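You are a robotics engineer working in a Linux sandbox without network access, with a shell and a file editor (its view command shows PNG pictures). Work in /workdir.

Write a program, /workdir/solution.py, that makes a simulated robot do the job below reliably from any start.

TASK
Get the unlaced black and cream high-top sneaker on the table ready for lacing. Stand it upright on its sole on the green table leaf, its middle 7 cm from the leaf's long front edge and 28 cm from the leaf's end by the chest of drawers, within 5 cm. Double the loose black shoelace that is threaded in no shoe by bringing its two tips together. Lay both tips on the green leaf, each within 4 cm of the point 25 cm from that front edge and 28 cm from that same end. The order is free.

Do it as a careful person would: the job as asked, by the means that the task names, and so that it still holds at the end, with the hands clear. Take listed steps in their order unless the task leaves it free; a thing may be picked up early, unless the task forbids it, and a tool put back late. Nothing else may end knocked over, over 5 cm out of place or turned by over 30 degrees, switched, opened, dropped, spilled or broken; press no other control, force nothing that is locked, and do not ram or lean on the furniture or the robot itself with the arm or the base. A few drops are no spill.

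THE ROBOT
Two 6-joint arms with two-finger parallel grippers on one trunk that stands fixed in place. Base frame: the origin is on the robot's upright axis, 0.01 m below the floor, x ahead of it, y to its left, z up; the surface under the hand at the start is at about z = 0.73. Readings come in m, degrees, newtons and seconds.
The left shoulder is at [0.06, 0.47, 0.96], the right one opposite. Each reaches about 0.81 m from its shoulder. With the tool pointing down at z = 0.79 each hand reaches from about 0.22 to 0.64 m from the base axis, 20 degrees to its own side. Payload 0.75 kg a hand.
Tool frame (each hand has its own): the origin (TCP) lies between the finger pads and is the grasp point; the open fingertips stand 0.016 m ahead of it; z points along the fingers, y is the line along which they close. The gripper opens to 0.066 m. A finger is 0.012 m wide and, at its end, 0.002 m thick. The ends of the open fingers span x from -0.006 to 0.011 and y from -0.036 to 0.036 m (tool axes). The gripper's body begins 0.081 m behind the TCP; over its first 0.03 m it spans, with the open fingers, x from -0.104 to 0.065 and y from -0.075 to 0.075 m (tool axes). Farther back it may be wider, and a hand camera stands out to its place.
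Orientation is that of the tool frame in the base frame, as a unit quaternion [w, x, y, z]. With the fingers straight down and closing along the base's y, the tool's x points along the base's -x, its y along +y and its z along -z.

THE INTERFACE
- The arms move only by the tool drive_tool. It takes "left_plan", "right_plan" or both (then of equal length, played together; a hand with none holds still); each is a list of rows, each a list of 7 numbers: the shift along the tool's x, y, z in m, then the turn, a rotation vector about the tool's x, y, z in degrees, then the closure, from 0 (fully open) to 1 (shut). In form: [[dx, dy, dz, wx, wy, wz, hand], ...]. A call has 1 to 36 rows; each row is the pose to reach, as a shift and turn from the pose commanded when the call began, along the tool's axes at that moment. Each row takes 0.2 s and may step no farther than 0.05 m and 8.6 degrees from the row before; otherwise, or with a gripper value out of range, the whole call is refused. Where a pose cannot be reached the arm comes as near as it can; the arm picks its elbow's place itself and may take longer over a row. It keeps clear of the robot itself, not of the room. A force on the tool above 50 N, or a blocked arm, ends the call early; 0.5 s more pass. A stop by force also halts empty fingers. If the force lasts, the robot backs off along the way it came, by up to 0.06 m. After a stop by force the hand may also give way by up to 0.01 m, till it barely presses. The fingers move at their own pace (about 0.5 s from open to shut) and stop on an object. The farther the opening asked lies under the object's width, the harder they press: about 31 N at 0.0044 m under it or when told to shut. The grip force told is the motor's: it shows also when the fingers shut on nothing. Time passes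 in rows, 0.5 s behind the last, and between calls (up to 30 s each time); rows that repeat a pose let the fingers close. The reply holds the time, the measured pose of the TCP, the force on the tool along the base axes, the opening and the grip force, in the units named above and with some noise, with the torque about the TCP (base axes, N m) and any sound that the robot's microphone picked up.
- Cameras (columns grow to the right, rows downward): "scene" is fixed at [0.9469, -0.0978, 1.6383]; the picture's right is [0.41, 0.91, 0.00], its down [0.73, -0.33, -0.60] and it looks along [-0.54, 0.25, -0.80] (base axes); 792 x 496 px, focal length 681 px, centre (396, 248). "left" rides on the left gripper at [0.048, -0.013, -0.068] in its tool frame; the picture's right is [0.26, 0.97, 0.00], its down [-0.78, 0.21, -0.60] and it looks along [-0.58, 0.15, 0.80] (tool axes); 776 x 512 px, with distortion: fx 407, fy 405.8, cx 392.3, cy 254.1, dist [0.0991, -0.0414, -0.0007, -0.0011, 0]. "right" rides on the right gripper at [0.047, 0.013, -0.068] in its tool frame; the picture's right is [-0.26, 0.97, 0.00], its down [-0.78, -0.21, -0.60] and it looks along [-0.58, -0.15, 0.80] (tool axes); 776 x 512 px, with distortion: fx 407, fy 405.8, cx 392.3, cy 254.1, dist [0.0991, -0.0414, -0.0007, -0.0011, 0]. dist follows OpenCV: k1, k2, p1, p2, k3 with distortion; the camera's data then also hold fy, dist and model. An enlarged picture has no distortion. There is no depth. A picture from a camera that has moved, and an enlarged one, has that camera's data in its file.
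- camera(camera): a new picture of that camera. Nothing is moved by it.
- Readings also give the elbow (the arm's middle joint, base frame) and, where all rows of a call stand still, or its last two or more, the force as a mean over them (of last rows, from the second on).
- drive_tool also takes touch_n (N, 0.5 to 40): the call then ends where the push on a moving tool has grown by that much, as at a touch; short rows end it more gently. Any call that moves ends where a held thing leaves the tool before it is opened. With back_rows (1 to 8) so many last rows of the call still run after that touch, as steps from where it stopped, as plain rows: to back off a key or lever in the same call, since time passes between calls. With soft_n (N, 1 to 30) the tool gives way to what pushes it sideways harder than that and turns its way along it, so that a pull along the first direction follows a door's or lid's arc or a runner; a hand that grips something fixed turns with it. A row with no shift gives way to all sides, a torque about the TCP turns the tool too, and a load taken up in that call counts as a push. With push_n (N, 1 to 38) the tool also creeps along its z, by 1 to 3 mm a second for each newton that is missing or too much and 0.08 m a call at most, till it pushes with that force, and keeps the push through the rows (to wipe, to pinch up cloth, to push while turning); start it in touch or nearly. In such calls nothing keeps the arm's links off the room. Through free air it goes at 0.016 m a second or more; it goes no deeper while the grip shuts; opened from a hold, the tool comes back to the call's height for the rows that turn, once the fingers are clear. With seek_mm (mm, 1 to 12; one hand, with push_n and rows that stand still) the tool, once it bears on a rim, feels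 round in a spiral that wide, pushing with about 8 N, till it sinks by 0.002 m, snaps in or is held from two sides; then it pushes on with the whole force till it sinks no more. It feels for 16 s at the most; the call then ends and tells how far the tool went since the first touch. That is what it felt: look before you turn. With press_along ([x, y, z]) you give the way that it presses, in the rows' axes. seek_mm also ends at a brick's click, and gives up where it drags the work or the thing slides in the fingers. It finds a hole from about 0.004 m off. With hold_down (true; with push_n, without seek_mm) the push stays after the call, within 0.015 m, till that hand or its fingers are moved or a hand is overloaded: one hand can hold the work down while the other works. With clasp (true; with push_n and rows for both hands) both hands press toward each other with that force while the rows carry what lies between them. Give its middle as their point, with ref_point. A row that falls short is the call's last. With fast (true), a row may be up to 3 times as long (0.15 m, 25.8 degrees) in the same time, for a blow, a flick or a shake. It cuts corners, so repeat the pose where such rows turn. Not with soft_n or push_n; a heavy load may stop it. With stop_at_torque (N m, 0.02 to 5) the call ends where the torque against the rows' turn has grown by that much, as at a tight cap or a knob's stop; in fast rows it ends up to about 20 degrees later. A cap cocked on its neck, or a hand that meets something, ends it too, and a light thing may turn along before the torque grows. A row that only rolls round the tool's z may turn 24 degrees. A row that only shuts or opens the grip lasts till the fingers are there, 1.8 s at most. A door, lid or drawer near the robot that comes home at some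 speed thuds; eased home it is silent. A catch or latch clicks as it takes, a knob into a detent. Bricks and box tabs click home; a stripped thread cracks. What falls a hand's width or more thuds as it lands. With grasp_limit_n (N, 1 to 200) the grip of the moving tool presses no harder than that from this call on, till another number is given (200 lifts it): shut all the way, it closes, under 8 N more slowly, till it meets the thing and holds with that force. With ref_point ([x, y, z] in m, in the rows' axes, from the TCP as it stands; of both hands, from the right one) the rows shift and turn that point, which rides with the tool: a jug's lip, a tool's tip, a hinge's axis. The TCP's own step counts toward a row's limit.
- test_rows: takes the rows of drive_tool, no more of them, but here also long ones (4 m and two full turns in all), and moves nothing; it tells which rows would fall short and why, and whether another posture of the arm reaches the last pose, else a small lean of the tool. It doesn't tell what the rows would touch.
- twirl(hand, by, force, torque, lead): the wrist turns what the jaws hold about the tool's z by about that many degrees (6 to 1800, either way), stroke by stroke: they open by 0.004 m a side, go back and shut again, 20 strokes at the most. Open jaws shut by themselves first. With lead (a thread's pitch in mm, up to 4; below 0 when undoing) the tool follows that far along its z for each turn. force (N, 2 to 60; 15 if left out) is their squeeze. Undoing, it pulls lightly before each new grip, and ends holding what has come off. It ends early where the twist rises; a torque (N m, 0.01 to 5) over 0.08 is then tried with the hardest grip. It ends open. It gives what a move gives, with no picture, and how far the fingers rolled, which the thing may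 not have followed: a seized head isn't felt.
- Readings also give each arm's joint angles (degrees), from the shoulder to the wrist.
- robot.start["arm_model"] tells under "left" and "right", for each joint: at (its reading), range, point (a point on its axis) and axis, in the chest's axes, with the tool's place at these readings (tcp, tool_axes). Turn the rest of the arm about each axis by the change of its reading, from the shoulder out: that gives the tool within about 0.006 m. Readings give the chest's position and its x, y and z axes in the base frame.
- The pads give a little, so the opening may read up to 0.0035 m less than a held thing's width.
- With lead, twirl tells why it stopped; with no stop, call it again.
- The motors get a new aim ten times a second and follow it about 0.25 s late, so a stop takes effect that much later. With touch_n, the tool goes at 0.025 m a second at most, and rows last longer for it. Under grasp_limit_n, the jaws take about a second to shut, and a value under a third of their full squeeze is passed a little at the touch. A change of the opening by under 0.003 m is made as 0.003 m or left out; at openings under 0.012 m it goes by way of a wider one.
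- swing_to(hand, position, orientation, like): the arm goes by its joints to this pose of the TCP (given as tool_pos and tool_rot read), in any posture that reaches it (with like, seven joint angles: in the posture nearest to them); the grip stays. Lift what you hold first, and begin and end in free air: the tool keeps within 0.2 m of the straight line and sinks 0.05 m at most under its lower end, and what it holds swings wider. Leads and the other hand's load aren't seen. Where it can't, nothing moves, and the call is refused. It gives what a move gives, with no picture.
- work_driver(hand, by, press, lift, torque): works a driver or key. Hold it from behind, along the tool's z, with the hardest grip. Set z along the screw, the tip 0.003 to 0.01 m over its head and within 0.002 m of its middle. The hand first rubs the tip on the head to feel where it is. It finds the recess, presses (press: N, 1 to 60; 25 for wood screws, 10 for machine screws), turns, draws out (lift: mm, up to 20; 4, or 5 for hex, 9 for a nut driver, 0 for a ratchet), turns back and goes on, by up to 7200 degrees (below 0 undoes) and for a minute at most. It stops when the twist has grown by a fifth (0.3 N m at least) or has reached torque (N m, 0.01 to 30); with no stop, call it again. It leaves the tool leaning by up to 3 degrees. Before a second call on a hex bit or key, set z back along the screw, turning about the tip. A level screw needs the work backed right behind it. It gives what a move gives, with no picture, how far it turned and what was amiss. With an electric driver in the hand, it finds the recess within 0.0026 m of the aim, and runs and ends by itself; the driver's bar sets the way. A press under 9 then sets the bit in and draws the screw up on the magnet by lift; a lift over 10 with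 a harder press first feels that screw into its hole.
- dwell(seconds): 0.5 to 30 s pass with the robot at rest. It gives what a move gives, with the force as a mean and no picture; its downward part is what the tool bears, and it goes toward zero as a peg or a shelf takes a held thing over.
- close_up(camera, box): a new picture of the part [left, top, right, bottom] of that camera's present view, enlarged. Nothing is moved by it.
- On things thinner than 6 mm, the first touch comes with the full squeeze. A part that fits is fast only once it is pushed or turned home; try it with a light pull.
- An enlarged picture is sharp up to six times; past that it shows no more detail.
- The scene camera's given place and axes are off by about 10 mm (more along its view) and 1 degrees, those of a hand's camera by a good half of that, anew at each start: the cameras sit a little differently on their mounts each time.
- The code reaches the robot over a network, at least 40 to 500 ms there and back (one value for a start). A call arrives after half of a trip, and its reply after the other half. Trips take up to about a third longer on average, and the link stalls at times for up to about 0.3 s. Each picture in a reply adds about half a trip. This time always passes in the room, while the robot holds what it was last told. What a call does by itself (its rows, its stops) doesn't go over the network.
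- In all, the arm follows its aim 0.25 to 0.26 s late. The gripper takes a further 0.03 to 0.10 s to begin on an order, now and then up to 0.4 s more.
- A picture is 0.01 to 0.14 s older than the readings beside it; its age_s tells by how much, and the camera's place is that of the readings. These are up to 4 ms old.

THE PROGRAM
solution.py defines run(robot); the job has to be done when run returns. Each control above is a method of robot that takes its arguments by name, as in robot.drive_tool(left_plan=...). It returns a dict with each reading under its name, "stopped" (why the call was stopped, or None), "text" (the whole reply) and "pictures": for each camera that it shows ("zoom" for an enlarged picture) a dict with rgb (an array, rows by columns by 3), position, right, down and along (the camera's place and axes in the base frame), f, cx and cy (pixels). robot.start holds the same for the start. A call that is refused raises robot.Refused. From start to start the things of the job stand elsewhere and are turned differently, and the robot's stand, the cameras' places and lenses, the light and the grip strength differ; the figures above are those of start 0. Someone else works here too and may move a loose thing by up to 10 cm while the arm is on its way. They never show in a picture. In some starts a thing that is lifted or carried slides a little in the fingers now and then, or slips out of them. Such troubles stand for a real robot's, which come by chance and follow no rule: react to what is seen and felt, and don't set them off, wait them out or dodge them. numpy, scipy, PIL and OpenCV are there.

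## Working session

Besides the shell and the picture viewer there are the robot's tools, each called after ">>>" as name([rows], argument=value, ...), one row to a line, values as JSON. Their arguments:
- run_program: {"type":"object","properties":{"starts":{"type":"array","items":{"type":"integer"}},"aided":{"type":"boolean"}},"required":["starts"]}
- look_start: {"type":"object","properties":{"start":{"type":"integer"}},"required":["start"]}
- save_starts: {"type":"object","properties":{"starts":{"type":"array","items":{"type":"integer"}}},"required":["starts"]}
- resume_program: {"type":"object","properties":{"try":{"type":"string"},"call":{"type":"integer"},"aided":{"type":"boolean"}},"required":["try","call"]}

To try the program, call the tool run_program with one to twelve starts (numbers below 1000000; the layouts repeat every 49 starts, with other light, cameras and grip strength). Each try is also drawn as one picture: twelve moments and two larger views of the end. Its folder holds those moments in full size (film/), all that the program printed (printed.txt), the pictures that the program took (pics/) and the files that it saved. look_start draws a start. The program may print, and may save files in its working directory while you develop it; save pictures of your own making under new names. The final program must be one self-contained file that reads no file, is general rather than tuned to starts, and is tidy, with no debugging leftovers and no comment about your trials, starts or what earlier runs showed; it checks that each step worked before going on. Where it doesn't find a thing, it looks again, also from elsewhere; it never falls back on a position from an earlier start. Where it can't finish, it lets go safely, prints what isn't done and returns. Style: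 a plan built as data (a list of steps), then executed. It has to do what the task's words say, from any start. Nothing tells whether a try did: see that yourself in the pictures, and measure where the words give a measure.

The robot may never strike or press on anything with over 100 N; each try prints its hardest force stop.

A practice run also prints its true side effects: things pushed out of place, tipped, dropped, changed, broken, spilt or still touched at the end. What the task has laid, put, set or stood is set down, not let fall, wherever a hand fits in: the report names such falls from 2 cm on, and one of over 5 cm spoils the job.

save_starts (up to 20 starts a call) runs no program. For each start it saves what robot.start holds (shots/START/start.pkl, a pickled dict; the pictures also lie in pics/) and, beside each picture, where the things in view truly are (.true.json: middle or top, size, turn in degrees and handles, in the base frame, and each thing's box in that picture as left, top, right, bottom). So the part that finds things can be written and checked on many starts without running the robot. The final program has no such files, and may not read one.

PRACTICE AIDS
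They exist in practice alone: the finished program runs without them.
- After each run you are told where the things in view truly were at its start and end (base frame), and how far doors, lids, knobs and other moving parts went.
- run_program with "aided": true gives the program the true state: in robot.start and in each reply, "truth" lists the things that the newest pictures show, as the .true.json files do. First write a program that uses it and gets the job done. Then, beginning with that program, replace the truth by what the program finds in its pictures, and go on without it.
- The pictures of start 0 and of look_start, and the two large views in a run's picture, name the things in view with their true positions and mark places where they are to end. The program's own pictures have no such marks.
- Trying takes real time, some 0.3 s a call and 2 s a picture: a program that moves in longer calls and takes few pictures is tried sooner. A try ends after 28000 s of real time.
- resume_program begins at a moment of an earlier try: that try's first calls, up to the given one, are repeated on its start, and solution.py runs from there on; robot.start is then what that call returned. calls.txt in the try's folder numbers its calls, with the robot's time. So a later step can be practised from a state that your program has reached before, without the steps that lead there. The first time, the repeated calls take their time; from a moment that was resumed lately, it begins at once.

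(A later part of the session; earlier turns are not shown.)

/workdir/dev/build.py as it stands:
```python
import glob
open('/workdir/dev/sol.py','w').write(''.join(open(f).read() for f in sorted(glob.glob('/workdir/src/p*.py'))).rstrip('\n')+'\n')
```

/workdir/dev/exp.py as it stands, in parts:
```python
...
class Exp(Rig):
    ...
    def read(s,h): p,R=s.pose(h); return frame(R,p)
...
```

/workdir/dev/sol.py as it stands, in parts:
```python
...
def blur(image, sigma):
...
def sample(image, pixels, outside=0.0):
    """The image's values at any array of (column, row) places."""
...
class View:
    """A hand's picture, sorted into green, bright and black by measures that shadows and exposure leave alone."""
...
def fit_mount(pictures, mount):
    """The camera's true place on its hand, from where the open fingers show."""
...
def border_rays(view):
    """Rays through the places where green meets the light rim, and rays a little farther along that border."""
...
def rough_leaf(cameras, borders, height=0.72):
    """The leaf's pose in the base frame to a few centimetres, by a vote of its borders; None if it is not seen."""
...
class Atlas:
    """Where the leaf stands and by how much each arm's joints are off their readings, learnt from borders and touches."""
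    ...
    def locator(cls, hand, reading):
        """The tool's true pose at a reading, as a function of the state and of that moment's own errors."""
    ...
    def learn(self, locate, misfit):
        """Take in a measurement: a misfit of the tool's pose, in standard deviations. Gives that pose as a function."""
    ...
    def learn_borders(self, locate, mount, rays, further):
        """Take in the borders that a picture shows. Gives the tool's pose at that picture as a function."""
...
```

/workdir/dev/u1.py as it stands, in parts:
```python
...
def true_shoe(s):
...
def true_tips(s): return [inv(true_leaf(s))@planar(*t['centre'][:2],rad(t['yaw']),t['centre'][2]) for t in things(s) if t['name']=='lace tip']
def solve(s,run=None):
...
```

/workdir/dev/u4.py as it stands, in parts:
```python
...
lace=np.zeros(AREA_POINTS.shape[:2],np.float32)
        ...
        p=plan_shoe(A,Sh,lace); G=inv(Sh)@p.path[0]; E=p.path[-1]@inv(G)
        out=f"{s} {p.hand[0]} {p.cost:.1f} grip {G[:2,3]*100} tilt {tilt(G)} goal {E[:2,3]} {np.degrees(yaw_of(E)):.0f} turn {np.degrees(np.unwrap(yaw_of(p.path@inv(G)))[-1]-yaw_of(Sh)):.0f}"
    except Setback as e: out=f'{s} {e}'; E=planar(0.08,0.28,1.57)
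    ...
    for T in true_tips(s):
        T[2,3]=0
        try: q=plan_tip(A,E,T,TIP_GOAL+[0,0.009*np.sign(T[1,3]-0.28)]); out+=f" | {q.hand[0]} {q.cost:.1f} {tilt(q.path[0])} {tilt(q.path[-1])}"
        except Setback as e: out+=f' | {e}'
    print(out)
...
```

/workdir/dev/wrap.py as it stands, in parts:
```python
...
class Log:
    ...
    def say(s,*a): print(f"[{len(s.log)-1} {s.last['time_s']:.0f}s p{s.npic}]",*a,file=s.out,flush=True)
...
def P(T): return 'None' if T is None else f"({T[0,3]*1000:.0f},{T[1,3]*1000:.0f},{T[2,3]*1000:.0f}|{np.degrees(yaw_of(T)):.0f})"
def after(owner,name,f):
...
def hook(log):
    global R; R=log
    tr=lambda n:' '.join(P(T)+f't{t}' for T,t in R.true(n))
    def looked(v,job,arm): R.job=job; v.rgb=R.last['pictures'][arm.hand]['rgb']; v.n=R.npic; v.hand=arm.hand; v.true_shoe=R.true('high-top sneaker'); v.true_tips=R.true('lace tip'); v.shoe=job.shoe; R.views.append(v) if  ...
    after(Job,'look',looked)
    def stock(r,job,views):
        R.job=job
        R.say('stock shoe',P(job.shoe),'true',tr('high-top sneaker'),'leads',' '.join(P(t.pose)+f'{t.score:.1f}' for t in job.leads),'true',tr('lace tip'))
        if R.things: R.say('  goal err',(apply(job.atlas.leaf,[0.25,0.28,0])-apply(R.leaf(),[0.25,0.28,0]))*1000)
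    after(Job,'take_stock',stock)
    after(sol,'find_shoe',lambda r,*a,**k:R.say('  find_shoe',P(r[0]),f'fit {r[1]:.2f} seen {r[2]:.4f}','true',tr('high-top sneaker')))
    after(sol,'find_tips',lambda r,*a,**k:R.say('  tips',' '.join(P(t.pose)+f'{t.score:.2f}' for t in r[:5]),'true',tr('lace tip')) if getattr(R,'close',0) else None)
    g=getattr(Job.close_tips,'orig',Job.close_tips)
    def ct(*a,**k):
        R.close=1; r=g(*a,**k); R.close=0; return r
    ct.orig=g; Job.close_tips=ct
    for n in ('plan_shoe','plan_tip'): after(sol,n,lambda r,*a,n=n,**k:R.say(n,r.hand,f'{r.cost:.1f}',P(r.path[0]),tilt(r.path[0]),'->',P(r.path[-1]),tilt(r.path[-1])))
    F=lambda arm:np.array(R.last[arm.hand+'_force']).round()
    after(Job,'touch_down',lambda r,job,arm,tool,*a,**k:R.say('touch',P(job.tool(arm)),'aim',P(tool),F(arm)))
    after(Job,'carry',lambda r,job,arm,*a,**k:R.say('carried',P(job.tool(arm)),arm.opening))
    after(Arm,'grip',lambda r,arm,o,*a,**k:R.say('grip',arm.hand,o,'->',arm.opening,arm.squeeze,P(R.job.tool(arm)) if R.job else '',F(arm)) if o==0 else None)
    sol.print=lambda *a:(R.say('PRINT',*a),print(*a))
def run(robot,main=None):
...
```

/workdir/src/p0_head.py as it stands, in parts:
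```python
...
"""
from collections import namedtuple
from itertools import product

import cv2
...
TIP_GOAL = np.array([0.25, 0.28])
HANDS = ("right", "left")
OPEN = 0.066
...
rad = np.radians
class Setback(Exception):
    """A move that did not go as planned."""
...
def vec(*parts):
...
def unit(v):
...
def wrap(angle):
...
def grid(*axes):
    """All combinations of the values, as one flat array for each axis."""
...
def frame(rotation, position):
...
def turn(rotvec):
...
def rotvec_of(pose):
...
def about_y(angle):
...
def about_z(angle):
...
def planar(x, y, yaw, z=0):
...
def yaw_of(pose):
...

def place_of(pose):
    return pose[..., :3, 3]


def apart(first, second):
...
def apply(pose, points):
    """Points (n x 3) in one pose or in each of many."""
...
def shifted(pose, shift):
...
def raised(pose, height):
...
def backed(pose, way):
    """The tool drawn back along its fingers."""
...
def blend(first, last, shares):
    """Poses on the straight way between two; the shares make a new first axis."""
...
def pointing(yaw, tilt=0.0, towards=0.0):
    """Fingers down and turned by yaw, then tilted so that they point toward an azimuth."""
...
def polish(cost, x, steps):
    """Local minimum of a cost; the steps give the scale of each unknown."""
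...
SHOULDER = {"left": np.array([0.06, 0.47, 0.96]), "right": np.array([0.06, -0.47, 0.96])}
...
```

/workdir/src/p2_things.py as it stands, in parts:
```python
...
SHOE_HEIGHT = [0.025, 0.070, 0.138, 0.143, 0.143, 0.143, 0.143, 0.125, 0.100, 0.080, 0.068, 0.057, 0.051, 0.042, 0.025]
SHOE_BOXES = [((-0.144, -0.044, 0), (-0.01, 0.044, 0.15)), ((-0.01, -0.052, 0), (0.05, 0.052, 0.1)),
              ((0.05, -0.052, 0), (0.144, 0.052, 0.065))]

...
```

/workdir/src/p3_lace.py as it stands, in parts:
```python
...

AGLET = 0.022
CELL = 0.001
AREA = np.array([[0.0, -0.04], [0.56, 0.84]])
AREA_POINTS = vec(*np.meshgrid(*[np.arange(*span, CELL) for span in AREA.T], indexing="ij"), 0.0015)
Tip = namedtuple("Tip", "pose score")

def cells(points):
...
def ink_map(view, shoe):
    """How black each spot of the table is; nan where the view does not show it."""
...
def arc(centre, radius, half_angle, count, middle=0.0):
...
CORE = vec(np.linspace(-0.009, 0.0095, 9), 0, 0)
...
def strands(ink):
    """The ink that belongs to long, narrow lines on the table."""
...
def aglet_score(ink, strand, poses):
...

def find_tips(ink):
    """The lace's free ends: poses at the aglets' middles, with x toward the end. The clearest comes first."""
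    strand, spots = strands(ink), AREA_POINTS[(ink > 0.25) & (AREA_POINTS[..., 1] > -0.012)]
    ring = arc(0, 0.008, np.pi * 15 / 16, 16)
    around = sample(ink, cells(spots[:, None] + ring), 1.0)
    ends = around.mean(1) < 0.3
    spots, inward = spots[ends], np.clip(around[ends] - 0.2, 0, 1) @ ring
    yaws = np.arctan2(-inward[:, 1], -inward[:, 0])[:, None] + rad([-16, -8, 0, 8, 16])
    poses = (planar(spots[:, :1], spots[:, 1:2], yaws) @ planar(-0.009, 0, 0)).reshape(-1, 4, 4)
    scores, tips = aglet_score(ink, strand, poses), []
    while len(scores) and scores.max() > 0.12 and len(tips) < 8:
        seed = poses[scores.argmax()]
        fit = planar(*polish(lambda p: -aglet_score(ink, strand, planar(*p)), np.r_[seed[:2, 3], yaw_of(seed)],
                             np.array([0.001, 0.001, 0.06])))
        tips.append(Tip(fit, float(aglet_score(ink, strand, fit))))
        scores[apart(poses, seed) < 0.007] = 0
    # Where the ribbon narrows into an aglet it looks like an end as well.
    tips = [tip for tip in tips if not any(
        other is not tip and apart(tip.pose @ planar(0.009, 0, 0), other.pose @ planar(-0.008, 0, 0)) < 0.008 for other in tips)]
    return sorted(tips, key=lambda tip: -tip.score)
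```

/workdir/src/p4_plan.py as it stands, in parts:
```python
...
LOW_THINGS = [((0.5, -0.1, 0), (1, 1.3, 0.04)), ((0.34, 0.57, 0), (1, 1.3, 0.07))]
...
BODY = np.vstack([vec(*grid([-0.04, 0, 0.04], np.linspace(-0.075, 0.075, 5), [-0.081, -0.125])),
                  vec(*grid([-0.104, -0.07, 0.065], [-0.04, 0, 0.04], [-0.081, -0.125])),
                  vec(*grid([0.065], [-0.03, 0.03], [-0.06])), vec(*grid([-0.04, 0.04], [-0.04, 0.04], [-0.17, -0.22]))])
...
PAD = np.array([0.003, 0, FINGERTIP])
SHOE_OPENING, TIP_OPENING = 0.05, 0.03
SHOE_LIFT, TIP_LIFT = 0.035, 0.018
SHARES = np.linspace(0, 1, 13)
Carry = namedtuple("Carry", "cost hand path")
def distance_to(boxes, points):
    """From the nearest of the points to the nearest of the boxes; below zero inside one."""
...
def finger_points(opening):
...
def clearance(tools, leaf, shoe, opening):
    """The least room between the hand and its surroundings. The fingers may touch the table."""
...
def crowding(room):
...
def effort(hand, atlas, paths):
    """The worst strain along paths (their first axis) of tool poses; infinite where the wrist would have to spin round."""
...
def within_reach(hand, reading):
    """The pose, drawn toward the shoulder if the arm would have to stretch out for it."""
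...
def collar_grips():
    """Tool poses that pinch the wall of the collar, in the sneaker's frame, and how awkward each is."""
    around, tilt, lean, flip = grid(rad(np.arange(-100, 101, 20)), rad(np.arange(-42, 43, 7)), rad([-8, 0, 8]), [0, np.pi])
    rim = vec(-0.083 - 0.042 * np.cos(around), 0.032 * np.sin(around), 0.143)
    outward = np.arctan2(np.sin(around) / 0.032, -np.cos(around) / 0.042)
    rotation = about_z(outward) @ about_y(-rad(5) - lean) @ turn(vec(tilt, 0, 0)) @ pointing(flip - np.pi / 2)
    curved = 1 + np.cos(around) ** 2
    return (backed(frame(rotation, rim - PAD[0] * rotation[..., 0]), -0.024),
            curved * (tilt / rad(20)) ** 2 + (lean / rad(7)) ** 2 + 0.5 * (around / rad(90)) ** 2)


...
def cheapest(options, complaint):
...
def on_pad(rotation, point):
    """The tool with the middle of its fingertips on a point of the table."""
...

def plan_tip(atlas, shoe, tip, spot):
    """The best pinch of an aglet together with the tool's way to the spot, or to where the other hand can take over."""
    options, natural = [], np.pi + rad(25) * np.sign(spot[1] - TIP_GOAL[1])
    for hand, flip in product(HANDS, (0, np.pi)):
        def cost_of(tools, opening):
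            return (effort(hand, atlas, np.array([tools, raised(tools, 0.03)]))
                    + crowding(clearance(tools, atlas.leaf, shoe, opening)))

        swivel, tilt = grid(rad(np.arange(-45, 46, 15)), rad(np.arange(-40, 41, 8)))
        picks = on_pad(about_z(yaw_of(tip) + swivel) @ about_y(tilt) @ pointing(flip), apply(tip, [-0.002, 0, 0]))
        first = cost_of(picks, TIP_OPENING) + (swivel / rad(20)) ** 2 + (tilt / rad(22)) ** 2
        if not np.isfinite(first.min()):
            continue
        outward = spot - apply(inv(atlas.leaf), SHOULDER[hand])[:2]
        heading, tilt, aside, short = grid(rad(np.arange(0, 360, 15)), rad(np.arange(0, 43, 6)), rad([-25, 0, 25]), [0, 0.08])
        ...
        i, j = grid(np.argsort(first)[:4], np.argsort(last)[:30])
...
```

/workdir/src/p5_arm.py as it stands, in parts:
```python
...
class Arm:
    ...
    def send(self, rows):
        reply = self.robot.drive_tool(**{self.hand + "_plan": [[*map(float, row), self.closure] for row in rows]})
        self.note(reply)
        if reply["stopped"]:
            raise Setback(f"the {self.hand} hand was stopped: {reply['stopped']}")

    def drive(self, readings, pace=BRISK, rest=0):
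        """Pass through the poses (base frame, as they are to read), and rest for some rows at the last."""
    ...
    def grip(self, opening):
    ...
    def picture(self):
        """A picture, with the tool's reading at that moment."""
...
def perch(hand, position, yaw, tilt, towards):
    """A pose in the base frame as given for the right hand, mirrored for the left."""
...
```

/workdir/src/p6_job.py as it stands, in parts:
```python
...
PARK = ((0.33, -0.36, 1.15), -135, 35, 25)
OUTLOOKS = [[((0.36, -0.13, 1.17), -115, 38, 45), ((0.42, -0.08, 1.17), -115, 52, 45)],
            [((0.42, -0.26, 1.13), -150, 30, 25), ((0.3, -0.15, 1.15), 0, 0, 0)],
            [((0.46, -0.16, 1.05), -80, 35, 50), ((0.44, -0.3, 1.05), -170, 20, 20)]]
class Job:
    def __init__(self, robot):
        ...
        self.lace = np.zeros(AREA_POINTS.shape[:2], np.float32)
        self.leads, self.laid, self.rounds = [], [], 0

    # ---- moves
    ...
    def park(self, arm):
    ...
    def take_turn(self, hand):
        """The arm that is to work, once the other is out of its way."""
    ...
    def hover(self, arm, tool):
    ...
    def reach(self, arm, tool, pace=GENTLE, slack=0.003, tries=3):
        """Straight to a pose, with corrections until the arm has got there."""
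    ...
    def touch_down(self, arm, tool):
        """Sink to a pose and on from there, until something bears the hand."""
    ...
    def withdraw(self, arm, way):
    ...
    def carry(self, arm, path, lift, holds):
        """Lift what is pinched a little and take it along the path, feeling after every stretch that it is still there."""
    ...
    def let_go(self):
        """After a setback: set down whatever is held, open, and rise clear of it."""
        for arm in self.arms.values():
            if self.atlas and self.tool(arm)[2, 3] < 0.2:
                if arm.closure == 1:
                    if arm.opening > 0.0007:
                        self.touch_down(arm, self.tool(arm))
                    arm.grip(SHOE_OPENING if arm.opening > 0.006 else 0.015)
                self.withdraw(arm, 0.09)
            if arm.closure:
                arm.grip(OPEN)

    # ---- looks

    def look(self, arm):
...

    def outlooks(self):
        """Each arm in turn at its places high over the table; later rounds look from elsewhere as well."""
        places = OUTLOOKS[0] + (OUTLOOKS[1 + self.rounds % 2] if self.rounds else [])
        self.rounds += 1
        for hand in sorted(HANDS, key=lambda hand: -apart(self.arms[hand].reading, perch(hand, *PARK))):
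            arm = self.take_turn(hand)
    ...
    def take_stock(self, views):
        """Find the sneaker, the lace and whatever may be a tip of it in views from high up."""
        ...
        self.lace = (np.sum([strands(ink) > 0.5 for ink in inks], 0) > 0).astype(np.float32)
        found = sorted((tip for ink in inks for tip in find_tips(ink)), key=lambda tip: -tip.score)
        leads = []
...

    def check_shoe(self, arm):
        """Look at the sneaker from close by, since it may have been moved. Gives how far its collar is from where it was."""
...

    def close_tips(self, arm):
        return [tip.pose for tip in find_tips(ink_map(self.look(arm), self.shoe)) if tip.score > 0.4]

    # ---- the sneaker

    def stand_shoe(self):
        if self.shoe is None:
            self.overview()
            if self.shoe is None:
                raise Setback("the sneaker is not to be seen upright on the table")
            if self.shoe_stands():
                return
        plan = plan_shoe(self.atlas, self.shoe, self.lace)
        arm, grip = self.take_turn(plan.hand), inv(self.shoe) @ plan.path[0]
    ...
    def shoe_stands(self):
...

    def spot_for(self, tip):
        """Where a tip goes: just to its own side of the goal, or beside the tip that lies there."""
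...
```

View /workdir/runs/013_start11/pics/000_scene.png

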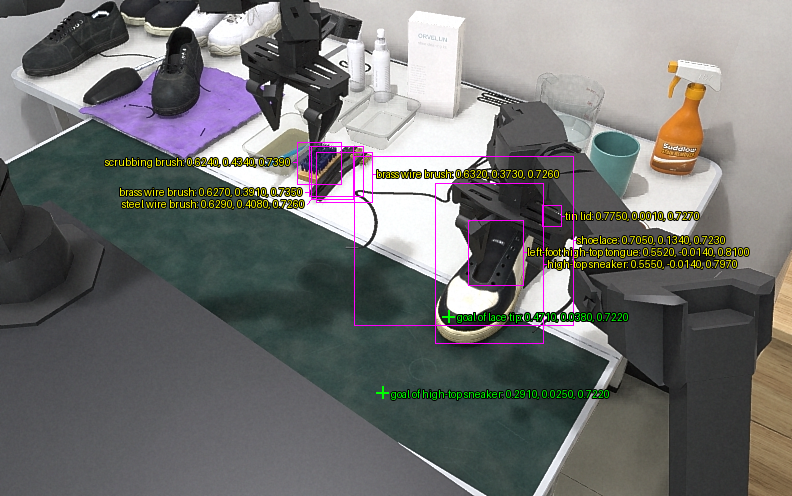

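```bash
cd /workdir/src; cp -r ../src ../dev/src_v1; python3 - <<'E'
import re
def sub(f,a,b):
    s=open(f).read(); assert s.count(a)==1,(f,a,s.count(a)); open(f,'w').write(s.replace(a,b))
sub('p0_head.py','from collections import namedtuple\nfrom itertools import product\n','from collections import Counter, namedtuple\nfrom contextlib import suppress\nfrom itertools import cycle, product\n')
sub('p0_head.py','''def place_of(pose):''','''def bearing(way):
    return np.arctan2(way[..., 1], way[..., 0])


def place_of(pose):''')
sub('p2_things.py','''SHOE_BOXES = [((-0.144, -0.044, 0), (-0.01, 0.044, 0.15)), ((-0.01, -0.052, 0), (0.05, 0.052, 0.1)),
              ((0.05, -0.052, 0), (0.144, 0.052, 0.065))]''','''SHOE_BOXES = [((-0.144, -0.044, 0), (-0.025, 0.044, 0.15)), ((-0.025, -0.044, 0), (0.005, 0.044, 0.125)),
              ((0.005, -0.052, 0), (0.05, 0.052, 0.098)), ((0.05, -0.052, 0), (0.144, 0.052, 0.068))]''')

s=open('p3_lace.py').read()
s=s.replace('''AGLET = 0.022
CELL = 0.001
''','''CELL = 0.001
STRIDE = 0.006
''').replace('Tip = namedtuple("Tip", "pose score")','Tip = namedtuple("Tip", "pose score course")')
i=s.index('def find_tips(ink):')
s=s[:i]+'''def follow(ink, aglet):
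    """The lace's course from an aglet's free end on, stride by stride, as far as it shows as a narrow line."""
    course, heading = list(apply(aglet, vec(0.012 - STRIDE * np.arange(5), 0, 0))), yaw_of(aglet) + np.pi
    bends = rad(np.arange(-50, 51, 10))
    while len(course) < 50:
        steps = planar(*course[-1][:2], heading + bends)
        line, left, right = sample(ink, cells(apply(steps, vec(STRIDE, [0, 0.009, -0.009], 0))), np.nan).T
        scores = np.nan_to_num(line - 0.7 * np.fmin(left, right) - 0.1 * bends ** 2)
        if scores.max() < 0.25:
            break
        course.append(apply(steps[scores.argmax()], [STRIDE, 0, 0]))
        heading += bends[scores.argmax()]
    return np.array(course)


def find_tips(ink):
    """The lace's free ends: poses at the aglets' middles, with x toward the end. The clearest comes first."""
    strand, smooth = strands(ink), blur(ink, 1.2)
    spots = AREA_POINTS[(ink > 0.25) & (AREA_POINTS[..., 1] > -0.012)]
    ring = arc(0, 0.008, np.pi * 15 / 16, 16)
    around = sample(ink, cells(spots[:, None] + ring), 1.0)
    ends = around.mean(1) < 0.3
    spots, inward = spots[ends], np.clip(around[ends] - 0.2, 0, 1) @ ring
    yaws = bearing(-inward)[:, None] + rad([-16, -8, 0, 8, 16])
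    poses = (planar(spots[:, :1], spots[:, 1:2], yaws) @ planar(-0.009, 0, 0)).reshape(-1, 4, 4)
    scores, tips = aglet_score(ink, strand, poses), []
    while len(scores) and scores.max() > 0.12 and len(tips) < 10:
        seed = poses[scores.argmax()]
        fit = planar(*polish(lambda p: -aglet_score(ink, strand, planar(*p)), np.r_[seed[:2, 3], yaw_of(seed)],
                             np.array([0.001, 0.001, 0.06])))
        tips.append(Tip(fit, float(aglet_score(ink, strand, fit)), follow(smooth, fit)))
        scores[apart(poses, seed) < 0.007] = 0
    # Where the ribbon narrows into an aglet it looks like an end as well.
    tips = [tip for tip in tips if not any(
        other is not tip and norm(tip.course[0] - other.course[4]) < 0.008 for other in tips)]
    return sorted((tip for tip in tips if distance_to(LOW_THINGS, tip.course[:1]) > 0), key=lambda tip: -tip.score)


def still_black(ink, tip):
    """Whether lace lies about where a tip should be."""
    poses = tip.pose @ planar(*grid(*[np.linspace(-0.008, 0.008, 9)] * 2, rad(np.arange(-40, 41, 10))))
    return np.nan_to_num(sample(ink, cells(apply(poses, CORE)), np.nan).mean(-1)).max() > 0.5


def moved_to(tip, spot):
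    """A tip as it comes to rest when drawn to a spot: the end keeps its bend, and the lace behind it lines up with the pull."""
    def behind(way):
        last = min(int(way / STRIDE), len(tip.course) - 1)
        return tip.course[last] + (way - last * STRIDE) * unit(tip.course[last] - tip.course[last - 4])

    here, there = place_of(tip.pose), np.r_[spot, 0]
    by = bearing(there - behind(max(0.07, norm(there - here)))) - bearing(here - behind(0.07))
    pose = planar(*spot, yaw_of(tip.pose) + by)
    return Tip(pose, tip.score, apply(pose @ inv(tip.pose), tip.course[:13]))


def goal_for(tip, laid):
    """How a tip is to lie: just to its own side of the goal, or close beside the other tip without touching its lace."""
    if not laid:
        return moved_to(tip, TIP_GOAL + [0, 0.009 * np.sign(tip.pose[1, 3] - TIP_GOAL[1])])

    def cost(goal):
        gap = norm(goal.course[:, None] - laid[0].course, axis=-1).min()
        return ((norm(goal.pose[:2, 3] - TIP_GOAL) / 0.016) ** 4 + (apart(goal.pose, laid[0].pose) / 0.016) ** 2
                + (max(0.014 - gap, 0) / 0.004) ** 2)

    return min((moved_to(tip, TIP_GOAL + shift) for shift in vec(*grid(*[np.linspace(-0.02, 0.02, 11)] * 2))), key=cost)


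'''
open('p3_lace.py','w').write(s)

sub('p4_plan.py','''    around, tilt, lean, flip = grid(rad(np.arange(-100, 101, 20)), rad(np.arange(-42, 43, 7)), rad([-8, 0, 8]), [0, np.pi])
''','''    around, tilt, lean, flip, depth = grid(rad(np.arange(-105, 106, 15)), rad(np.arange(-54, 55, 6)), rad([-16, -8, 0, 8, 16]),
                                           [0, np.pi], [0.024, 0.011])
''')
sub('p4_plan.py','''    curved = 1 + np.cos(around) ** 2
    return (backed(frame(rotation, rim - PAD[0] * rotation[..., 0]), -0.024),
            curved * (tilt / rad(20)) ** 2 + (lean / rad(7)) ** 2 + 0.5 * (around / rad(90)) ** 2)
''','''    grips = shifted(frame(rotation, rim), depth[:, None] * rotation[..., 2] - PAD[0] * rotation[..., 0])
    curved = 1 + np.cos(around) ** 2
    return grips, (curved * (tilt / rad(20)) ** 2 + (lean / rad(7)) ** 2 + 0.5 * (around / rad(90)) ** 2 + 4 * (depth < 0.02)
                   + crowding(distance_to(SHOE_BOXES, apply(grips, BODY))))
''')
s=open('p4_plan.py').read()
i=s.index('def plan_tip(')
s=s[:i]+'''def plan_tip(atlas, shoe, tip, goal):
    """The best pinch of an aglet together with the tool's way to its goal, or to where the other hand can take over."""
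    options = []
    for hand, flip in product(HANDS, (0, np.pi)):
        def cost_of(tools, opening):
            return (effort(hand, atlas, np.array([tools, raised(tools, 0.03)]))
                    + crowding(clearance(tools, atlas.leaf, shoe, opening)))

        swivel, tilt = grid(rad(np.arange(-45, 46, 15)), rad(np.arange(-40, 41, 8)))
        picks = on_pad(about_z(yaw_of(tip) + swivel) @ about_y(tilt) @ pointing(flip), apply(tip, [-0.002, 0, 0]))
        first = cost_of(picks, TIP_OPENING) + (swivel / rad(20)) ** 2 + (tilt / rad(22)) ** 2
        if not np.isfinite(first.min()):
            continue
        outward = place_of(goal) - apply(inv(atlas.leaf), SHOULDER[hand])
        skew, tilt, aside, short = grid(rad(np.arange(-90, 91, 15)), rad(np.arange(0, 43, 6)), rad([-25, 0, 25]), [0, 0.08])
        points = apply(goal, [-0.002, 0, 0]) - vec(0, short * np.sign(outward[1]), 0)
        lays = on_pad(pointing(yaw_of(goal) + skew + flip, tilt, bearing(outward) + aside), points)
        last = cost_of(lays, 0.012) + (tilt / rad(30)) ** 2 + (skew / rad(20)) ** 2 + 30 * (short > 0)
        i, j = grid(np.argsort(first)[:4], np.argsort(last)[:30])
        paths = blend(picks[i], lays[j], SHARES)
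        carried = raised(paths, TIP_LIFT)
        costs = first[i] + last[j] + effort(hand, atlas, carried) + crowding(clearance(carried, atlas.leaf, shoe, 0).min(0))
        options.append(Carry(costs.min(), hand, paths[:, costs.argmin()]))
    return cheapest(options, "a lace tip is out of reach")


'''
open('p4_plan.py','w').write(s)

sub('p5_arm.py','''        reply = self.robot.drive_tool(**{self.hand + "_plan": [[*map(float, row), self.closure] for row in rows]})
''','''        try:
            reply = self.robot.drive_tool(**{self.hand + "_plan": [[*map(float, row), self.closure] for row in rows]})
        except self.robot.Refused as refusal:
            raise Setback(f"a move of the {self.hand} hand was refused: {refusal}") from refusal
''')

f='p6_job.py'
sub(f,'''        self.leads, self.laid, self.rounds = [], [], 0
''','''        self.leads, self.laid, self.checked = [], [], False
        self.other_outlooks = cycle(OUTLOOKS[1:])
''')
sub(f,'''        """After a setback: set down whatever is held, open, and rise clear of it."""
        for arm in self.arms.values():
            if self.atlas and self.tool(arm)[2, 3] < 0.2:
                if arm.closure == 1:
                    if arm.opening > 0.0007:
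                        self.touch_down(arm, self.tool(arm))
                    arm.grip(SHOE_OPENING if arm.opening > 0.006 else 0.015)
                self.withdraw(arm, 0.09)
            if arm.closure:
                arm.grip(OPEN)
''','''        """After a setback: set down whatever is held, open, and rise clear of it."""
        for arm in self.arms.values():
            if arm.closure == 1:
                with suppress(Setback):
                    if arm.opening > 0.0007:
                        self.touch_down(arm, raised(self.tool(arm), -0.01))
                with suppress(Setback):
                    arm.grip(SHOE_OPENING if arm.opening > 0.006 else 0.015)
            if arm.closure:
                with suppress(Setback):
                    self.withdraw(arm, 0.09)
                    arm.grip(OPEN)
''')
sub(f,'''    def outlooks(self):
        """Each arm in turn at its places high over the table; later rounds look from elsewhere as well."""
        places = OUTLOOKS[0] + (OUTLOOKS[1 + self.rounds % 2] if self.rounds else [])
        self.rounds += 1
''','''    def outlooks(self, wider):
        """Each arm in turn at its places high over the table; a wider search looks from elsewhere as well."""
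        places = OUTLOOKS[0] + (next(self.other_outlooks) if wider else [])
''')
s=open(f).read()
i=s.index('        found = sorted((tip for ink in inks'); j=s.index('    def check_shoe')
s=s[:i]+'''        self.laid = [tip for tip in self.laid if any(still_black(ink, tip) for ink in inks)]
        found = sorted((tip for ink in inks for tip in find_tips(ink)), key=lambda tip: -tip.score)
        leads = []
        while found:
            near = [tip for tip in found if apart(tip.pose, found[0].pose) < 0.04]
            found = [tip for tip in found if apart(tip.pose, near[0].pose) >= 0.04]
            leads.append(near[0]._replace(score=sum(tip.score * min(len(tip.course) / 12, 1) for tip in near)))
        self.leads = sorted((tip for tip in leads if tip.score > 0.2), key=lambda tip: -tip.score)[:4]

    def overview(self, wider=False):
        self.take_stock([self.look(arm) for arm in self.outlooks(wider)])

    def survey(self):
        """Find the leaf, and learn from it how the cameras and the joints are off."""
        for arm in self.arms.values():
            arm.drive([within_reach(arm.hand, raised(arm.reading, max(1.08 - arm.reading[2, 3], 0)))])
        for wider in (False, True):
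            shots = [(arm, *arm.picture()) for arm in self.outlooks(wider)]
            for arm in self.arms.values():
                arm.mount = fit_mount([arm.first_picture] + [picture for who, picture, _ in shots if who is arm], arm.given_mount)
            views = [View(picture, arm.mount) for arm, picture, _ in shots]
            borders = [border_rays(view) for view in views]
            leaf = rough_leaf([reading @ arm.mount for arm, _, reading in shots], borders)
            if leaf is not None:
                break
        else:
            raise Setback("the green leaf is not in sight")
        self.atlas = Atlas(leaf)
        tools = [self.atlas.learn_borders(Atlas.locator(arm.hand, reading), arm.mount, *rays)
                 for (arm, _, reading), rays in zip(shots, borders)]
        for view, tool, (arm, _, _) in zip(views, tools, shots):
            view.pose = tool() @ arm.mount
        self.take_stock(views)

'''+s[j:]
i=s.index('    def close_tips'); j=s.index('    # ---- the sneaker')
s=s[:i]+'''    def close_tips(self, arm):
        """The table's ink and the clear tips in a look from close by."""
        ink = ink_map(self.look(arm), self.shoe)
        return ink, [tip for tip in find_tips(ink) if tip.score > 0.35]

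'''+s[j:]
s=s.replace('''        if self.shoe is None:
            self.overview()
            if self.shoe is None:
                raise Setback("the sneaker is not to be seen upright on the table")
            if self.shoe_stands():
                return
''','''        self.checked = False
        for wider in (False, True):
            if self.shoe is None:
                self.overview(wider)
        if self.shoe is None:
            raise Setback("the sneaker is not to be seen upright on the table")
        if self.shoe_stands():
            return
''')
i=s.index('    def spot_for')
s=s[:i]+'''    def is_laid(self, tip):
        return any(apart(tip.pose, other.pose) < 0.01 for other in self.laid)

    def home_in(self, tip):
        """Bring a hand over what may be a tip until it lies as expected. Gives it and the plan for it, or None if it is no tip."""
        for height in (0.1, 0.1, 0.1, 0.05, 0.05):
            plan = plan_tip(self.atlas, self.shoe, tip.pose, goal_for(tip, self.laid).pose)
            arm = self.take_turn(plan.hand)
            self.hover(arm, backed(plan.path[0], height))
            seen = [other for other in self.close_tips(arm)[1] if not self.is_laid(other)]
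            if not seen:
                return None
            tip = min(seen, key=lambda other: apart(other.pose, tip.pose))
            better = plan_tip(self.atlas, self.shoe, tip.pose, goal_for(tip, self.laid).pose, plan)
            if better.hand == plan.hand and alike(better.path[0], plan.path[0]):
                return tip, better
        return None

    def next_tip(self):
        for wider in (None, False, True):
            if wider is not None:
                self.overview(wider)
            while self.leads:
                lead = self.leads.pop(0)
                found = None if self.is_laid(lead) else self.home_in(lead)
                if found:
                    return found
        raise Setback("no further lace tip is to be seen")

    def lay_tip(self):
        self.checked = False
        tip, plan = self.next_tip()
        arm, goal = self.arms[plan.hand], goal_for(tip, self.laid)
        self.leads = [tip] + [lead for lead in self.leads if apart(lead.pose, tip.pose) > 0.04]
        arm.grip(TIP_OPENING)
        self.reach(arm, raised(plan.path[0], 0.025))
        self.touch_down(arm, plan.path[0])
        self.atlas.learn(Atlas.locator(arm.hand, arm.reading),
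                         lambda tool: np.array([apply(tool, finger_points(TIP_OPENING))[:, 2].min() / 0.002]))
        arm.grip(0)
        if not 0.0007 < arm.opening < 0.005:
            raise Setback("the aglet is not between the fingers")
        self.leads.pop(0)
        self.carry(arm, blend(self.tool(arm), plan.path[-1], SHARES), TIP_LIFT, lambda: arm.opening > 0.0005)
        self.touch_down(arm, raised(plan.path[-1], 0.003))
        arm.grip(0.012)
        self.withdraw(arm, 0.09)
        arm.grip(OPEN)
        self.sort_tips(*self.close_tips(arm), self.laid + [goal])

    def sort_tips(self, ink, seen, expected):
        """Note which of the tips at the goal may stay; the others are to be moved. Tips that touch do not show as free ends."""
        for tip in seen[:len(expected)]:
            expected.pop(np.argmin([norm(tip.course[:5] - other.course[:5]) for other in expected]))
        tips = sorted(seen + [tip for tip in expected if still_black(ink, tip)], key=lambda tip: norm(tip.pose[:2, 3] - TIP_GOAL))
        self.laid = [tip for tip in tips[:2] if norm(tip.pose[:2, 3] - TIP_GOAL) < 0.026 and apart(tip.pose, tips[0].pose) < 0.032]
        self.leads = [tip for tip in seen if not self.is_laid(tip)] + self.leads

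    # ---- the end

    def check_all(self):
        self.overview()
        self.checked = True

    def clear_hands(self):
        for arm in self.arms.values():
            self.park(arm)

    def hands_clear(self):
        return all(apart(arm.reading, perch(hand, *PARK)) < 0.05 for hand, arm in self.arms.items())


Step = namedtuple("Step", "name act done tries")
PLAN = [
    Step("find the green leaf", Job.survey, lambda job: job.atlas is not None, 2),
    Step("stand the sneaker at its place", Job.stand_shoe, Job.shoe_stands, 8),
    Step("lay one lace tip at its place", Job.lay_tip, lambda job: len(job.laid) >= 1, 7),
    Step("lay the other tip beside it", Job.lay_tip, lambda job: len(job.laid) == 2, 7),
    Step("see that everything is still in place", Job.check_all, lambda job: job.checked, 4),
    Step("take the hands clear", Job.clear_hands, Job.hands_clear, 3),
]


def run(robot):
    """Always work on the first step that does not hold, so that what has come undone is done again."""
    job, tried = Job(robot), Counter()
    while True:
        undone = [step for step in PLAN if not step.done(job)]
        if not undone or tried[undone[0].name] == undone[0].tries:
            break
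        tried[undone[0].name] += 1
        try:
            undone[0].act(job)
        except Setback as setback:
            print(f"{undone[0].name}: {setback}")
            job.let_go()
    with suppress(Setback):
        job.clear_hands()
    print("Not done: " + "; ".join(step.name for step in undone) if undone else "Done.")
'''
open(f,'w').write(s)

sub('p4_plan.py','def plan_tip(atlas, shoe, tip, goal):\n    """The best pinch of an aglet together with the tool\'s way to its goal, or to where the other hand can take over."""',
'''def alike(tools, other):
    return (apart(tools, other) < 0.025) & (norm(rotvec_of(inv(other) @ tools), axis=-1) < rad(30))


def plan_tip(atlas, shoe, tip, goal, earlier=None):
    """The best pinch of an aglet together with the tool's way to its goal, or to where the other hand can take over.
    A pinch like that of the earlier plan is preferred."""''')
sub('p4_plan.py','''        if not np.isfinite(first.min()):
''','''        if earlier:
            first += 5 * ~(alike(picks, earlier.path[0]) & (hand == earlier.hand))
        if not np.isfinite(first.min()):
''')
E
cd ../dev; python3 build.py; python3 - <<'E'
s=open('u4.py').read()
s=s.replace("q=plan_tip(A,E,T,TIP_GOAL+[0,0.009*np.sign(T[1,3]-0.28)])","q=plan_tip(A,E,T,planar(0.25,0.28+0.009*np.sign(T[1,3]-0.28),yaw_of(T)+0.9*np.sign(T[1,3]-0.28)))").replace("        T[2,3]=0\n","        T[2,3]=0\n        if T[1,3]>0.8 or T[0,3]>0.6: continue\n").replace("grip {G[:2,3]*100}","grip {(G[:3,3]*1000).round()}")
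open('u4.py','w').write(s)
E
python3 u4.py
```

```text
0 l 0.5 grip [-127.    3.  119.] tilt 5 goal [0.07 0.28] -90 turn -78 | l 0.6 16 0 | r 1.1 0 30
1 r 6.6 grip [-95.  31. 122.] tilt 36 goal [0.07 0.28] 90 turn -85 | l 0.4 0 18 | r 0.4 0 18
2 r 2.4 grip [-79.  34. 120.] tilt 13 goal [0.08 0.28] -90 turn 87 | l 0.5 8 6 | r 0.1 0 6
3 r 0.7 grip [-127.    3.  119.] tilt 5 goal [0.09 0.28] 90 turn 2 | l 0.0 0 0 | r 1.9 16 6
4 r 0.0 grip [-127.   -3.  119.] tilt 5 goal [0.07 0.28] 90 turn -7 | l 0.2 0 12 | r 0.6 8 12
5 l 6.4 grip [-98. -31. 124.] tilt 30 goal [0.08 0.28] 90 turn -97 | l 0.0 0 0 | r 0.2 0 12
6 r 7.2 grip [-90. -31. 120.] tilt 24 goal [0.1  0.28] -86 turn 9 | l 0.1 0 0 | r 0.7 0 0
7 r 10.9 grip [-88. -31. 133.] tilt 42 goal [0.07 0.28] -90 turn 22 | l 1.1 0 18 | r 0.7 0 24
8 r 0.1 grip [-127.    3.  119.] tilt 5 goal [0.07 0.28] 90 turn 5 | l 0.0 0 0 | r 1.2 0 12
9 l 3.2 grip [-87. -34. 120.] tilt 24 goal [0.07 0.28] -90 turn -33 | l 0.0 0 0
10 l 3.0 grip [-124.    5.  119.] tilt 18 goal [0.08 0.28] -90 turn 9 | l 0.0 0 0 | r 0.2 0 12
11 r 58.3 grip [-89.  30. 134.] tilt 49 goal [0.22 0.28] -176 turn 0 | l 31.6 8 36 | r 31.7 8 30
12 l 2.0 grip [-124.  -14.  119.] tilt 19 goal [0.07 0.28] -90 turn 38 | r 0.2 0 12
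13 r 0.1 grip [-127.   -3.  119.] tilt 5 goal [0.07 0.28] 90 turn 31 | l 0.2 0 12 | r 0.2 0 12
14 l 0.5 grip [-127.   -3.  119.] tilt 5 goal [0.07 0.28] -90 turn -75 | l 0.0 0 6 | r 1.0 0 30
15 r 0.0 grip [-127.   -3.  119.] tilt 5 goal [0.07 0.28] 90 turn 2 | l 0.0 0 6 | r 0.4 0 18
16 l 1.2 grip [-127.   -8.  120.] tilt 13 goal [0.07 0.28] 90 turn 64 | r 3.3 0 42
17 l 11.9 grip [-81. -33. 137.] tilt 42 goal [0.07 0.28] 90 turn 4 | r 63.1 40 18
18 r 3.0 grip [-121.   12.  119.] tilt 18 goal [0.07 0.28] 90 turn -35 | l 0.7 0 24 | r 0.0 0 0
19 l 12.1 grip [-99.  29. 133.] tilt 42 goal [0.07 0.28] 90 turn 1 | l 0.0 0 0 | r 3.4 0 36
20 l 8.8 grip [-85. -35. 123.] tilt 42 goal [0.07 0.28] -90 turn 128 | l 2.4 24 6 | r 0.5 0 18
21 l 0.9 grip [-127.   -3.  119.] tilt 5 goal [0.09 0.28] -86 turn -2 | l 0.1 0 0 | r 0.0 0 6
22 r 3.8 grip [-127.   -7.  120.] tilt 24 goal [0.07 0.28] 90 turn -15 | l 0.0 0 6 | r 2.3 8 24
23 r 2.4 grip [-98.  32. 120.] tilt 24 goal [0.07 0.28] 90 turn 37 | l 0.0 0 0 | r 1.0 0 24
24 r 0.0 grip [-127.    3.  119.] tilt 5 goal [0.07 0.28] 90 turn -0 | l 0.4 0 18 | r 0.0 0 0
25 r 0.2 grip [-125.    9.  119.] tilt 8 goal [0.07 0.28] 90 turn -15 | l 0.0 0 6 | r 0.0 0 6
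26 l 4.8 grip [-120.   15.  120.] tilt 24 goal [0.09 0.28] -86 turn 1 | l 0.1 0 0 | r 0.8 8 6
27 l 0.7 grip [-125.   11.  119.] tilt 13 goal [0.07 0.28] -90 turn -19 | l 0.0 0 0 | r 0.6 0 18
28 r 2.7 grip [-127.    5.  119.] tilt 19 goal [0.08 0.28] 90 turn -13 | l 0.0 0 0 | r 0.2 0 12
29 r 10.0 grip [-109.  -31.  127.] tilt 42 goal [0.07 0.28] 90 turn 9 | r 1.1 16 18
30 r 7.2 grip [-83.  35. 122.] tilt 36 goal [0.07 0.28] 90 turn -121 | l 0.0 0 6
31 r 0.7 grip [-127.   -3.  119.] tilt 5 goal [0.07 0.28] 90 turn 90 | l 0.7 0 24
32 l 0.8 grip [-122.  -16.  119.] tilt 13 goal [0.07 0.28] -90 turn 28 | l 0.5 16 0 | r 1.5 0 36
33 l 1.8 grip [-118.  -21.  119.] tilt 19 goal [0.07 0.28] -90 turn -58 | l 0.2 0 12 | r 0.5 0 18
34 r 0.1 grip [-127.    3.  119.] tilt 5 goal [0.07 0.28] 90 turn 40 | l 0.4 0 18 | r 0.1 0 0
35 l 1.8 grip [-124.  -14.  119.] tilt 19 goal [0.07 0.28] -90 turn 37 | l 0.0 0 0 | r 0.7 0 24
36 r 14.7 grip [-93.  32. 138.] tilt 48 goal [0.07 0.28] -90 turn 59 | l 0.2 0 12 | r 0.4 0 18
37 r 1.5 grip [-88. -34. 119.] tilt 19 goal [0.07 0.28] -90 turn -2 | l 0.9 0 24 | r 0.0 0 6
38 r 0.2 grip [-127.    0.  119.] tilt 8 goal [0.07 0.28] 90 turn 4 | l 0.2 0 12 | r 0.0 0 6
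39 l 0.2 grip [-127.   -0.  119.] tilt 8 goal [0.07 0.28] -90 turn -19 | l 0.2 0 6 | r 0.7 0 24
40 r 0.2 grip [-127.    0.  119.] tilt 8 goal [0.07 0.28] 90 turn -1 | l 0.2 0 12 | r 0.2 8 6
41 r 3.2 grip [-127.   -5.  119.] tilt 19 goal [0.09 0.28] 86 turn -7 | l 0.1 0 0 | r 0.2 0 12
42 r 0.7 grip [-120.  -19.  119.] tilt 13 goal [0.07 0.28] 90 turn 21 | l 0.1 0 6 | r 0.3 8 12
43 l 0.9 grip [-127.   -3.  119.] tilt 5 goal [0.09 0.28] -90 turn -2 | l 0.0 0 0 | r 0.6 0 24
44 r 0.0 grip [-127.   -3.  119.] tilt 5 goal [0.07 0.28] 90 turn 3 | l 0.1 0 6 | r 0.2 0 12
45 r 1.8 grip [-127.   -3.  119.] tilt 5 goal [0.1  0.28] 86 turn 5
46 l 0.2 grip [-125.   -9.  119.] tilt 8 goal [0.07 0.28] -90 turn 15 | l 0.0 0 0 | r 0.5 8 18
47 r 0.9 grip [-127.   -5.  120.] tilt 8 goal [0.09 0.28] 94 turn -5 | l 1.3 0 24 | r 0.5 16 0
48 r 5.8 grip [-92.  31. 121.] tilt 30 goal [0.07 0.28] 90 turn -84 | l 0.2 0 12 | r 0.2 0 12
0.44234156608581543 0.6296610832214355
```

```bash
cd /workdir/src; python3 - <<'E'
def sub(f,a,b):
    s=open(f).read(); assert s.count(a)==1,(f,a,s.count(a)); open(f,'w').write(s.replace(a,b))
sub('p4_plan.py','''        swivel, tilt = grid(rad(np.arange(-45, 46, 15)), rad(np.arange(-40, 41, 8)))
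        picks = on_pad(about_z(yaw_of(tip) + swivel) @ about_y(tilt) @ pointing(flip), apply(tip, [-0.002, 0, 0]))
        first = cost_of(picks, TIP_OPENING) + (swivel / rad(20)) ** 2 + (tilt / rad(22)) ** 2
''','''        swivel, tilt, lean = grid(rad(np.arange(-45, 46, 15)), rad(np.arange(-40, 41, 8)), rad([-14, -7, 0, 7, 14]))
        picks = on_pad(about_z(yaw_of(tip) + swivel) @ turn(vec(lean, 0, 0)) @ about_y(tilt) @ pointing(flip),
                       apply(tip, [-0.002, 0, 0]))
        first = cost_of(picks, TIP_OPENING) + (swivel / rad(20)) ** 2 + (tilt / rad(22)) ** 2 + (lean / rad(7)) ** 2
''')
sub('../dev/wrap.py',"    F=lambda arm","""    after(Job,'sort_tips',lambda r,job,*a,**k:R.say('sorted laid',*[P(t.pose) for t in job.laid],'leads',*[P(t.pose) for t in job.leads]))
    F=lambda arm""")
sub('../dev/wrap.py',"""R.say('  tips',' '.join(P(t.pose)+f'{t.score:.2f}' for t in r[:5])""","""R.say('  tips',' '.join(P(t.pose)+f'{t.score:.2f}/{len(t.course)}' for t in r[:5])""")
sub('../dev/wrap.py',"""        if R.things: R.say('  goal err',(apply(job.atlas.leaf,[0.25,0.28,0])-apply(R.leaf(),[0.25,0.28,0]))*1000)\n""","")
sub('../dev/wrap.py',"""    sol.print=""","""    after(Arm,'send',lambda *a,**k:None)
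    sol.print=""")
E
cd ../dev; python3 build.py; python3 u4.py | egrep '^(16|17|19|22|32) '; cat > u7.py <<'E'
from u1 import *
from wrap import P
class J(Job):
    def __init__(s): s.laid=[]; s.leads=[]
for s in S:
    views,A=solve(s); j=J(); j.take_stock(views[:4]); T=[t for t in true_tips(s) if t[1,3]<0.8]
    print(s,' '.join(P(t.pose)+f'{t.score:.1f}/{len(t.course)}'+('*' if any(apart(t.pose,u)<0.015 for u in T) else '') for t in j.leads),'| true',*[P(t) for t in T])
E
python3 u7.py
```

```text
16 l 1.2 grip [-127.   -8.  120.] tilt 13 goal [0.07 0.28] 90 turn 64 | r 3.3 0 42
17 l 11.9 grip [-81. -33. 137.] tilt 42 goal [0.07 0.28] 90 turn 4 | r 10.5 11 18
19 l 12.1 grip [-99.  29. 133.] tilt 42 goal [0.07 0.28] 90 turn 1 | l 0.0 0 0 | r 3.4 0 36
22 r 3.8 grip [-127.   -7.  120.] tilt 24 goal [0.07 0.28] 90 turn -15 | l 0.0 0 6 | r 2.3 8 24
32 l 0.8 grip [-122.  -16.  119.] tilt 13 goal [0.07 0.28] -90 turn 28 | l 0.5 16 0 | r 1.5 0 36
0 (275,124,0|131)2.4/28* (287,536,0|71)1.1/50* | true (287,538,1|75) (277,125,1|130)
1 (219,434,0|-175)1.6/12* (200,46,0|160)1.3/44* (304,72,0|-166)0.4/16 | true (220,434,1|-175) (202,45,1|160)
3 (206,-1,0|-104)4.1/11 (211,531,0|141)1.2/50* | true (210,537,1|144) (182,22,1|146)
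4 (166,507,0|-64)1.6/13* (187,26,0|-44)1.5/15* | true (165,505,1|-64) (189,24,1|-44)
6 (241,109,0|100)1.5/22* (308,472,0|141)0.7/6 (307,88,0|-168)0.4/8 (290,511,0|117)0.2/50 | true (292,496,1|123) (241,107,1|99)
9 (264,523,0|-61)1.7/50* (177,76,0|-46)1.1/34 | true (264,514,2|-60)
17 (238,515,0|-45)2.4/22 (226,161,0|-90)1.9/32* (304,373,0|86)1.5/9 (304,446,0|-92)1.0/49 | true (225,160,1|-94)
20 (179,46,0|79)1.2/6* (200,444,0|109)0.9/8* | true (199,443,2|108) (175,46,2|79)
28 (302,63,0|5)1.3/32* (251,477,0|-47)1.3/42* | true (252,476,2|-48) (307,64,2|6)
33 (243,522,0|56)1.2/50* (182,33,0|-76)1.2/50* | true (243,523,2|56) (180,33,2|-76)
40 (228,383,0|30)1.3/32* (212,124,0|130)1.0/32* (292,216,0|94)0.5/29 (8,70,0|87)0.2/5 | true (229,382,1|31) (213,123,1|131)
45 (265,33,0|31)1.3/17 (244,593,0|-121)1.1/50 (144,-3,0|-112)0.8/50 (301,470,0|-143)0.5/13 | true
```

```bash
cd /workdir/dev; cat > u8.py <<'E'
from u1 import *
from wrap import P
import os
cache='out/inks007.pkl'
ACROSS=vec(*grid(np.linspace(-0.005,0.007,7),np.linspace(-0.006,0.006,13)),0)
def width(ink,T): return np.nanmean(sample(ink,cells(apply(T,ACROSS)),np.nan))*13
rows=[]
for s in S:
    views,A=solve(s); Sh=true_shoe(s); Sh[2,3]=0; T=[t for t in true_tips(s) if t[1,3]<0.8]
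    for k,v in enumerate(views):
        ink=ink_map(v,Sh)
        for t in find_tips(ink):
            if t.score>0.2: rows.append((s,k,v.pose[2,3],P(t.pose),t.score,len(t.course),width(ink,t.pose),any(apart(t.pose,u)<0.012 for u in T)))
for tr in (True,False):
    r=[x for x in rows if x[-1]==tr]; print(tr,len(r),np.percentile([x[6] for x in r],[0,5,25,50,75,95,100]))
for x in rows:
    if not x[-1] and x[4]>0.3: print(x[0],x[1],f'h{x[2]:.2f}',x[3],f'{x[4]:.2f}',x[5],f'{x[6]:.1f}')
E
python3 u8.py
```

```text
True 62 [1.14  1.654 2.104 2.608 2.896 3.272 3.625]
False 54 [0.969 1.152 2.503 3.126 4.794 5.915 6.744]
3 0 h0.53 (219,-4,0|-100) 0.45 13 6.1
3 1 h0.53 (232,528,0|130) 0.33 50 4.0
3 2 h0.52 (207,2,0|-106) 0.67 50 4.3
3 3 h0.52 (206,-1,0|-104) 0.71 11 4.5
3 3 h0.52 (222,-0,0|-86) 0.67 5 4.9
6 0 h0.52 (308,472,0|141) 0.34 6 5.2
9 1 h0.53 (177,76,0|-46) 0.46 33 3.1
9 2 h0.53 (176,77,0|-44) 0.41 33 2.5
17 0 h0.52 (238,515,0|-45) 0.62 22 2.9
17 1 h0.52 (238,515,0|-46) 0.50 50 2.7
17 2 h0.53 (239,514,0|-46) 0.48 50 2.8
17 2 h0.53 (304,446,0|-92) 0.32 49 1.9
17 3 h0.52 (239,514,0|-45) 0.55 50 3.3
17 3 h0.52 (304,373,0|86) 0.51 9 2.5
17 3 h0.52 (305,372,0|88) 0.49 9 2.5
17 3 h0.52 (305,346,0|-87) 0.46 9 2.0
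17 3 h0.52 (304,355,0|-92) 0.34 8 2.7
45 0 h0.53 (263,34,0|33) 0.41 29 2.8
45 1 h0.53 (244,593,0|-121) 0.62 50 2.9
45 2 h0.54 (144,-3,0|-112) 0.67 50 6.3
45 2 h0.54 (211,-11,0|177) 0.58 5 4.8
45 2 h0.54 (245,562,0|-123) 0.48 20 3.0
45 2 h0.54 (265,33,0|31) 0.43 17 2.5
45 3 h0.53 (211,-12,0|-180) 0.41 5 5.0
45 3 h0.53 (264,32,0|32) 0.39 5 2.5
```

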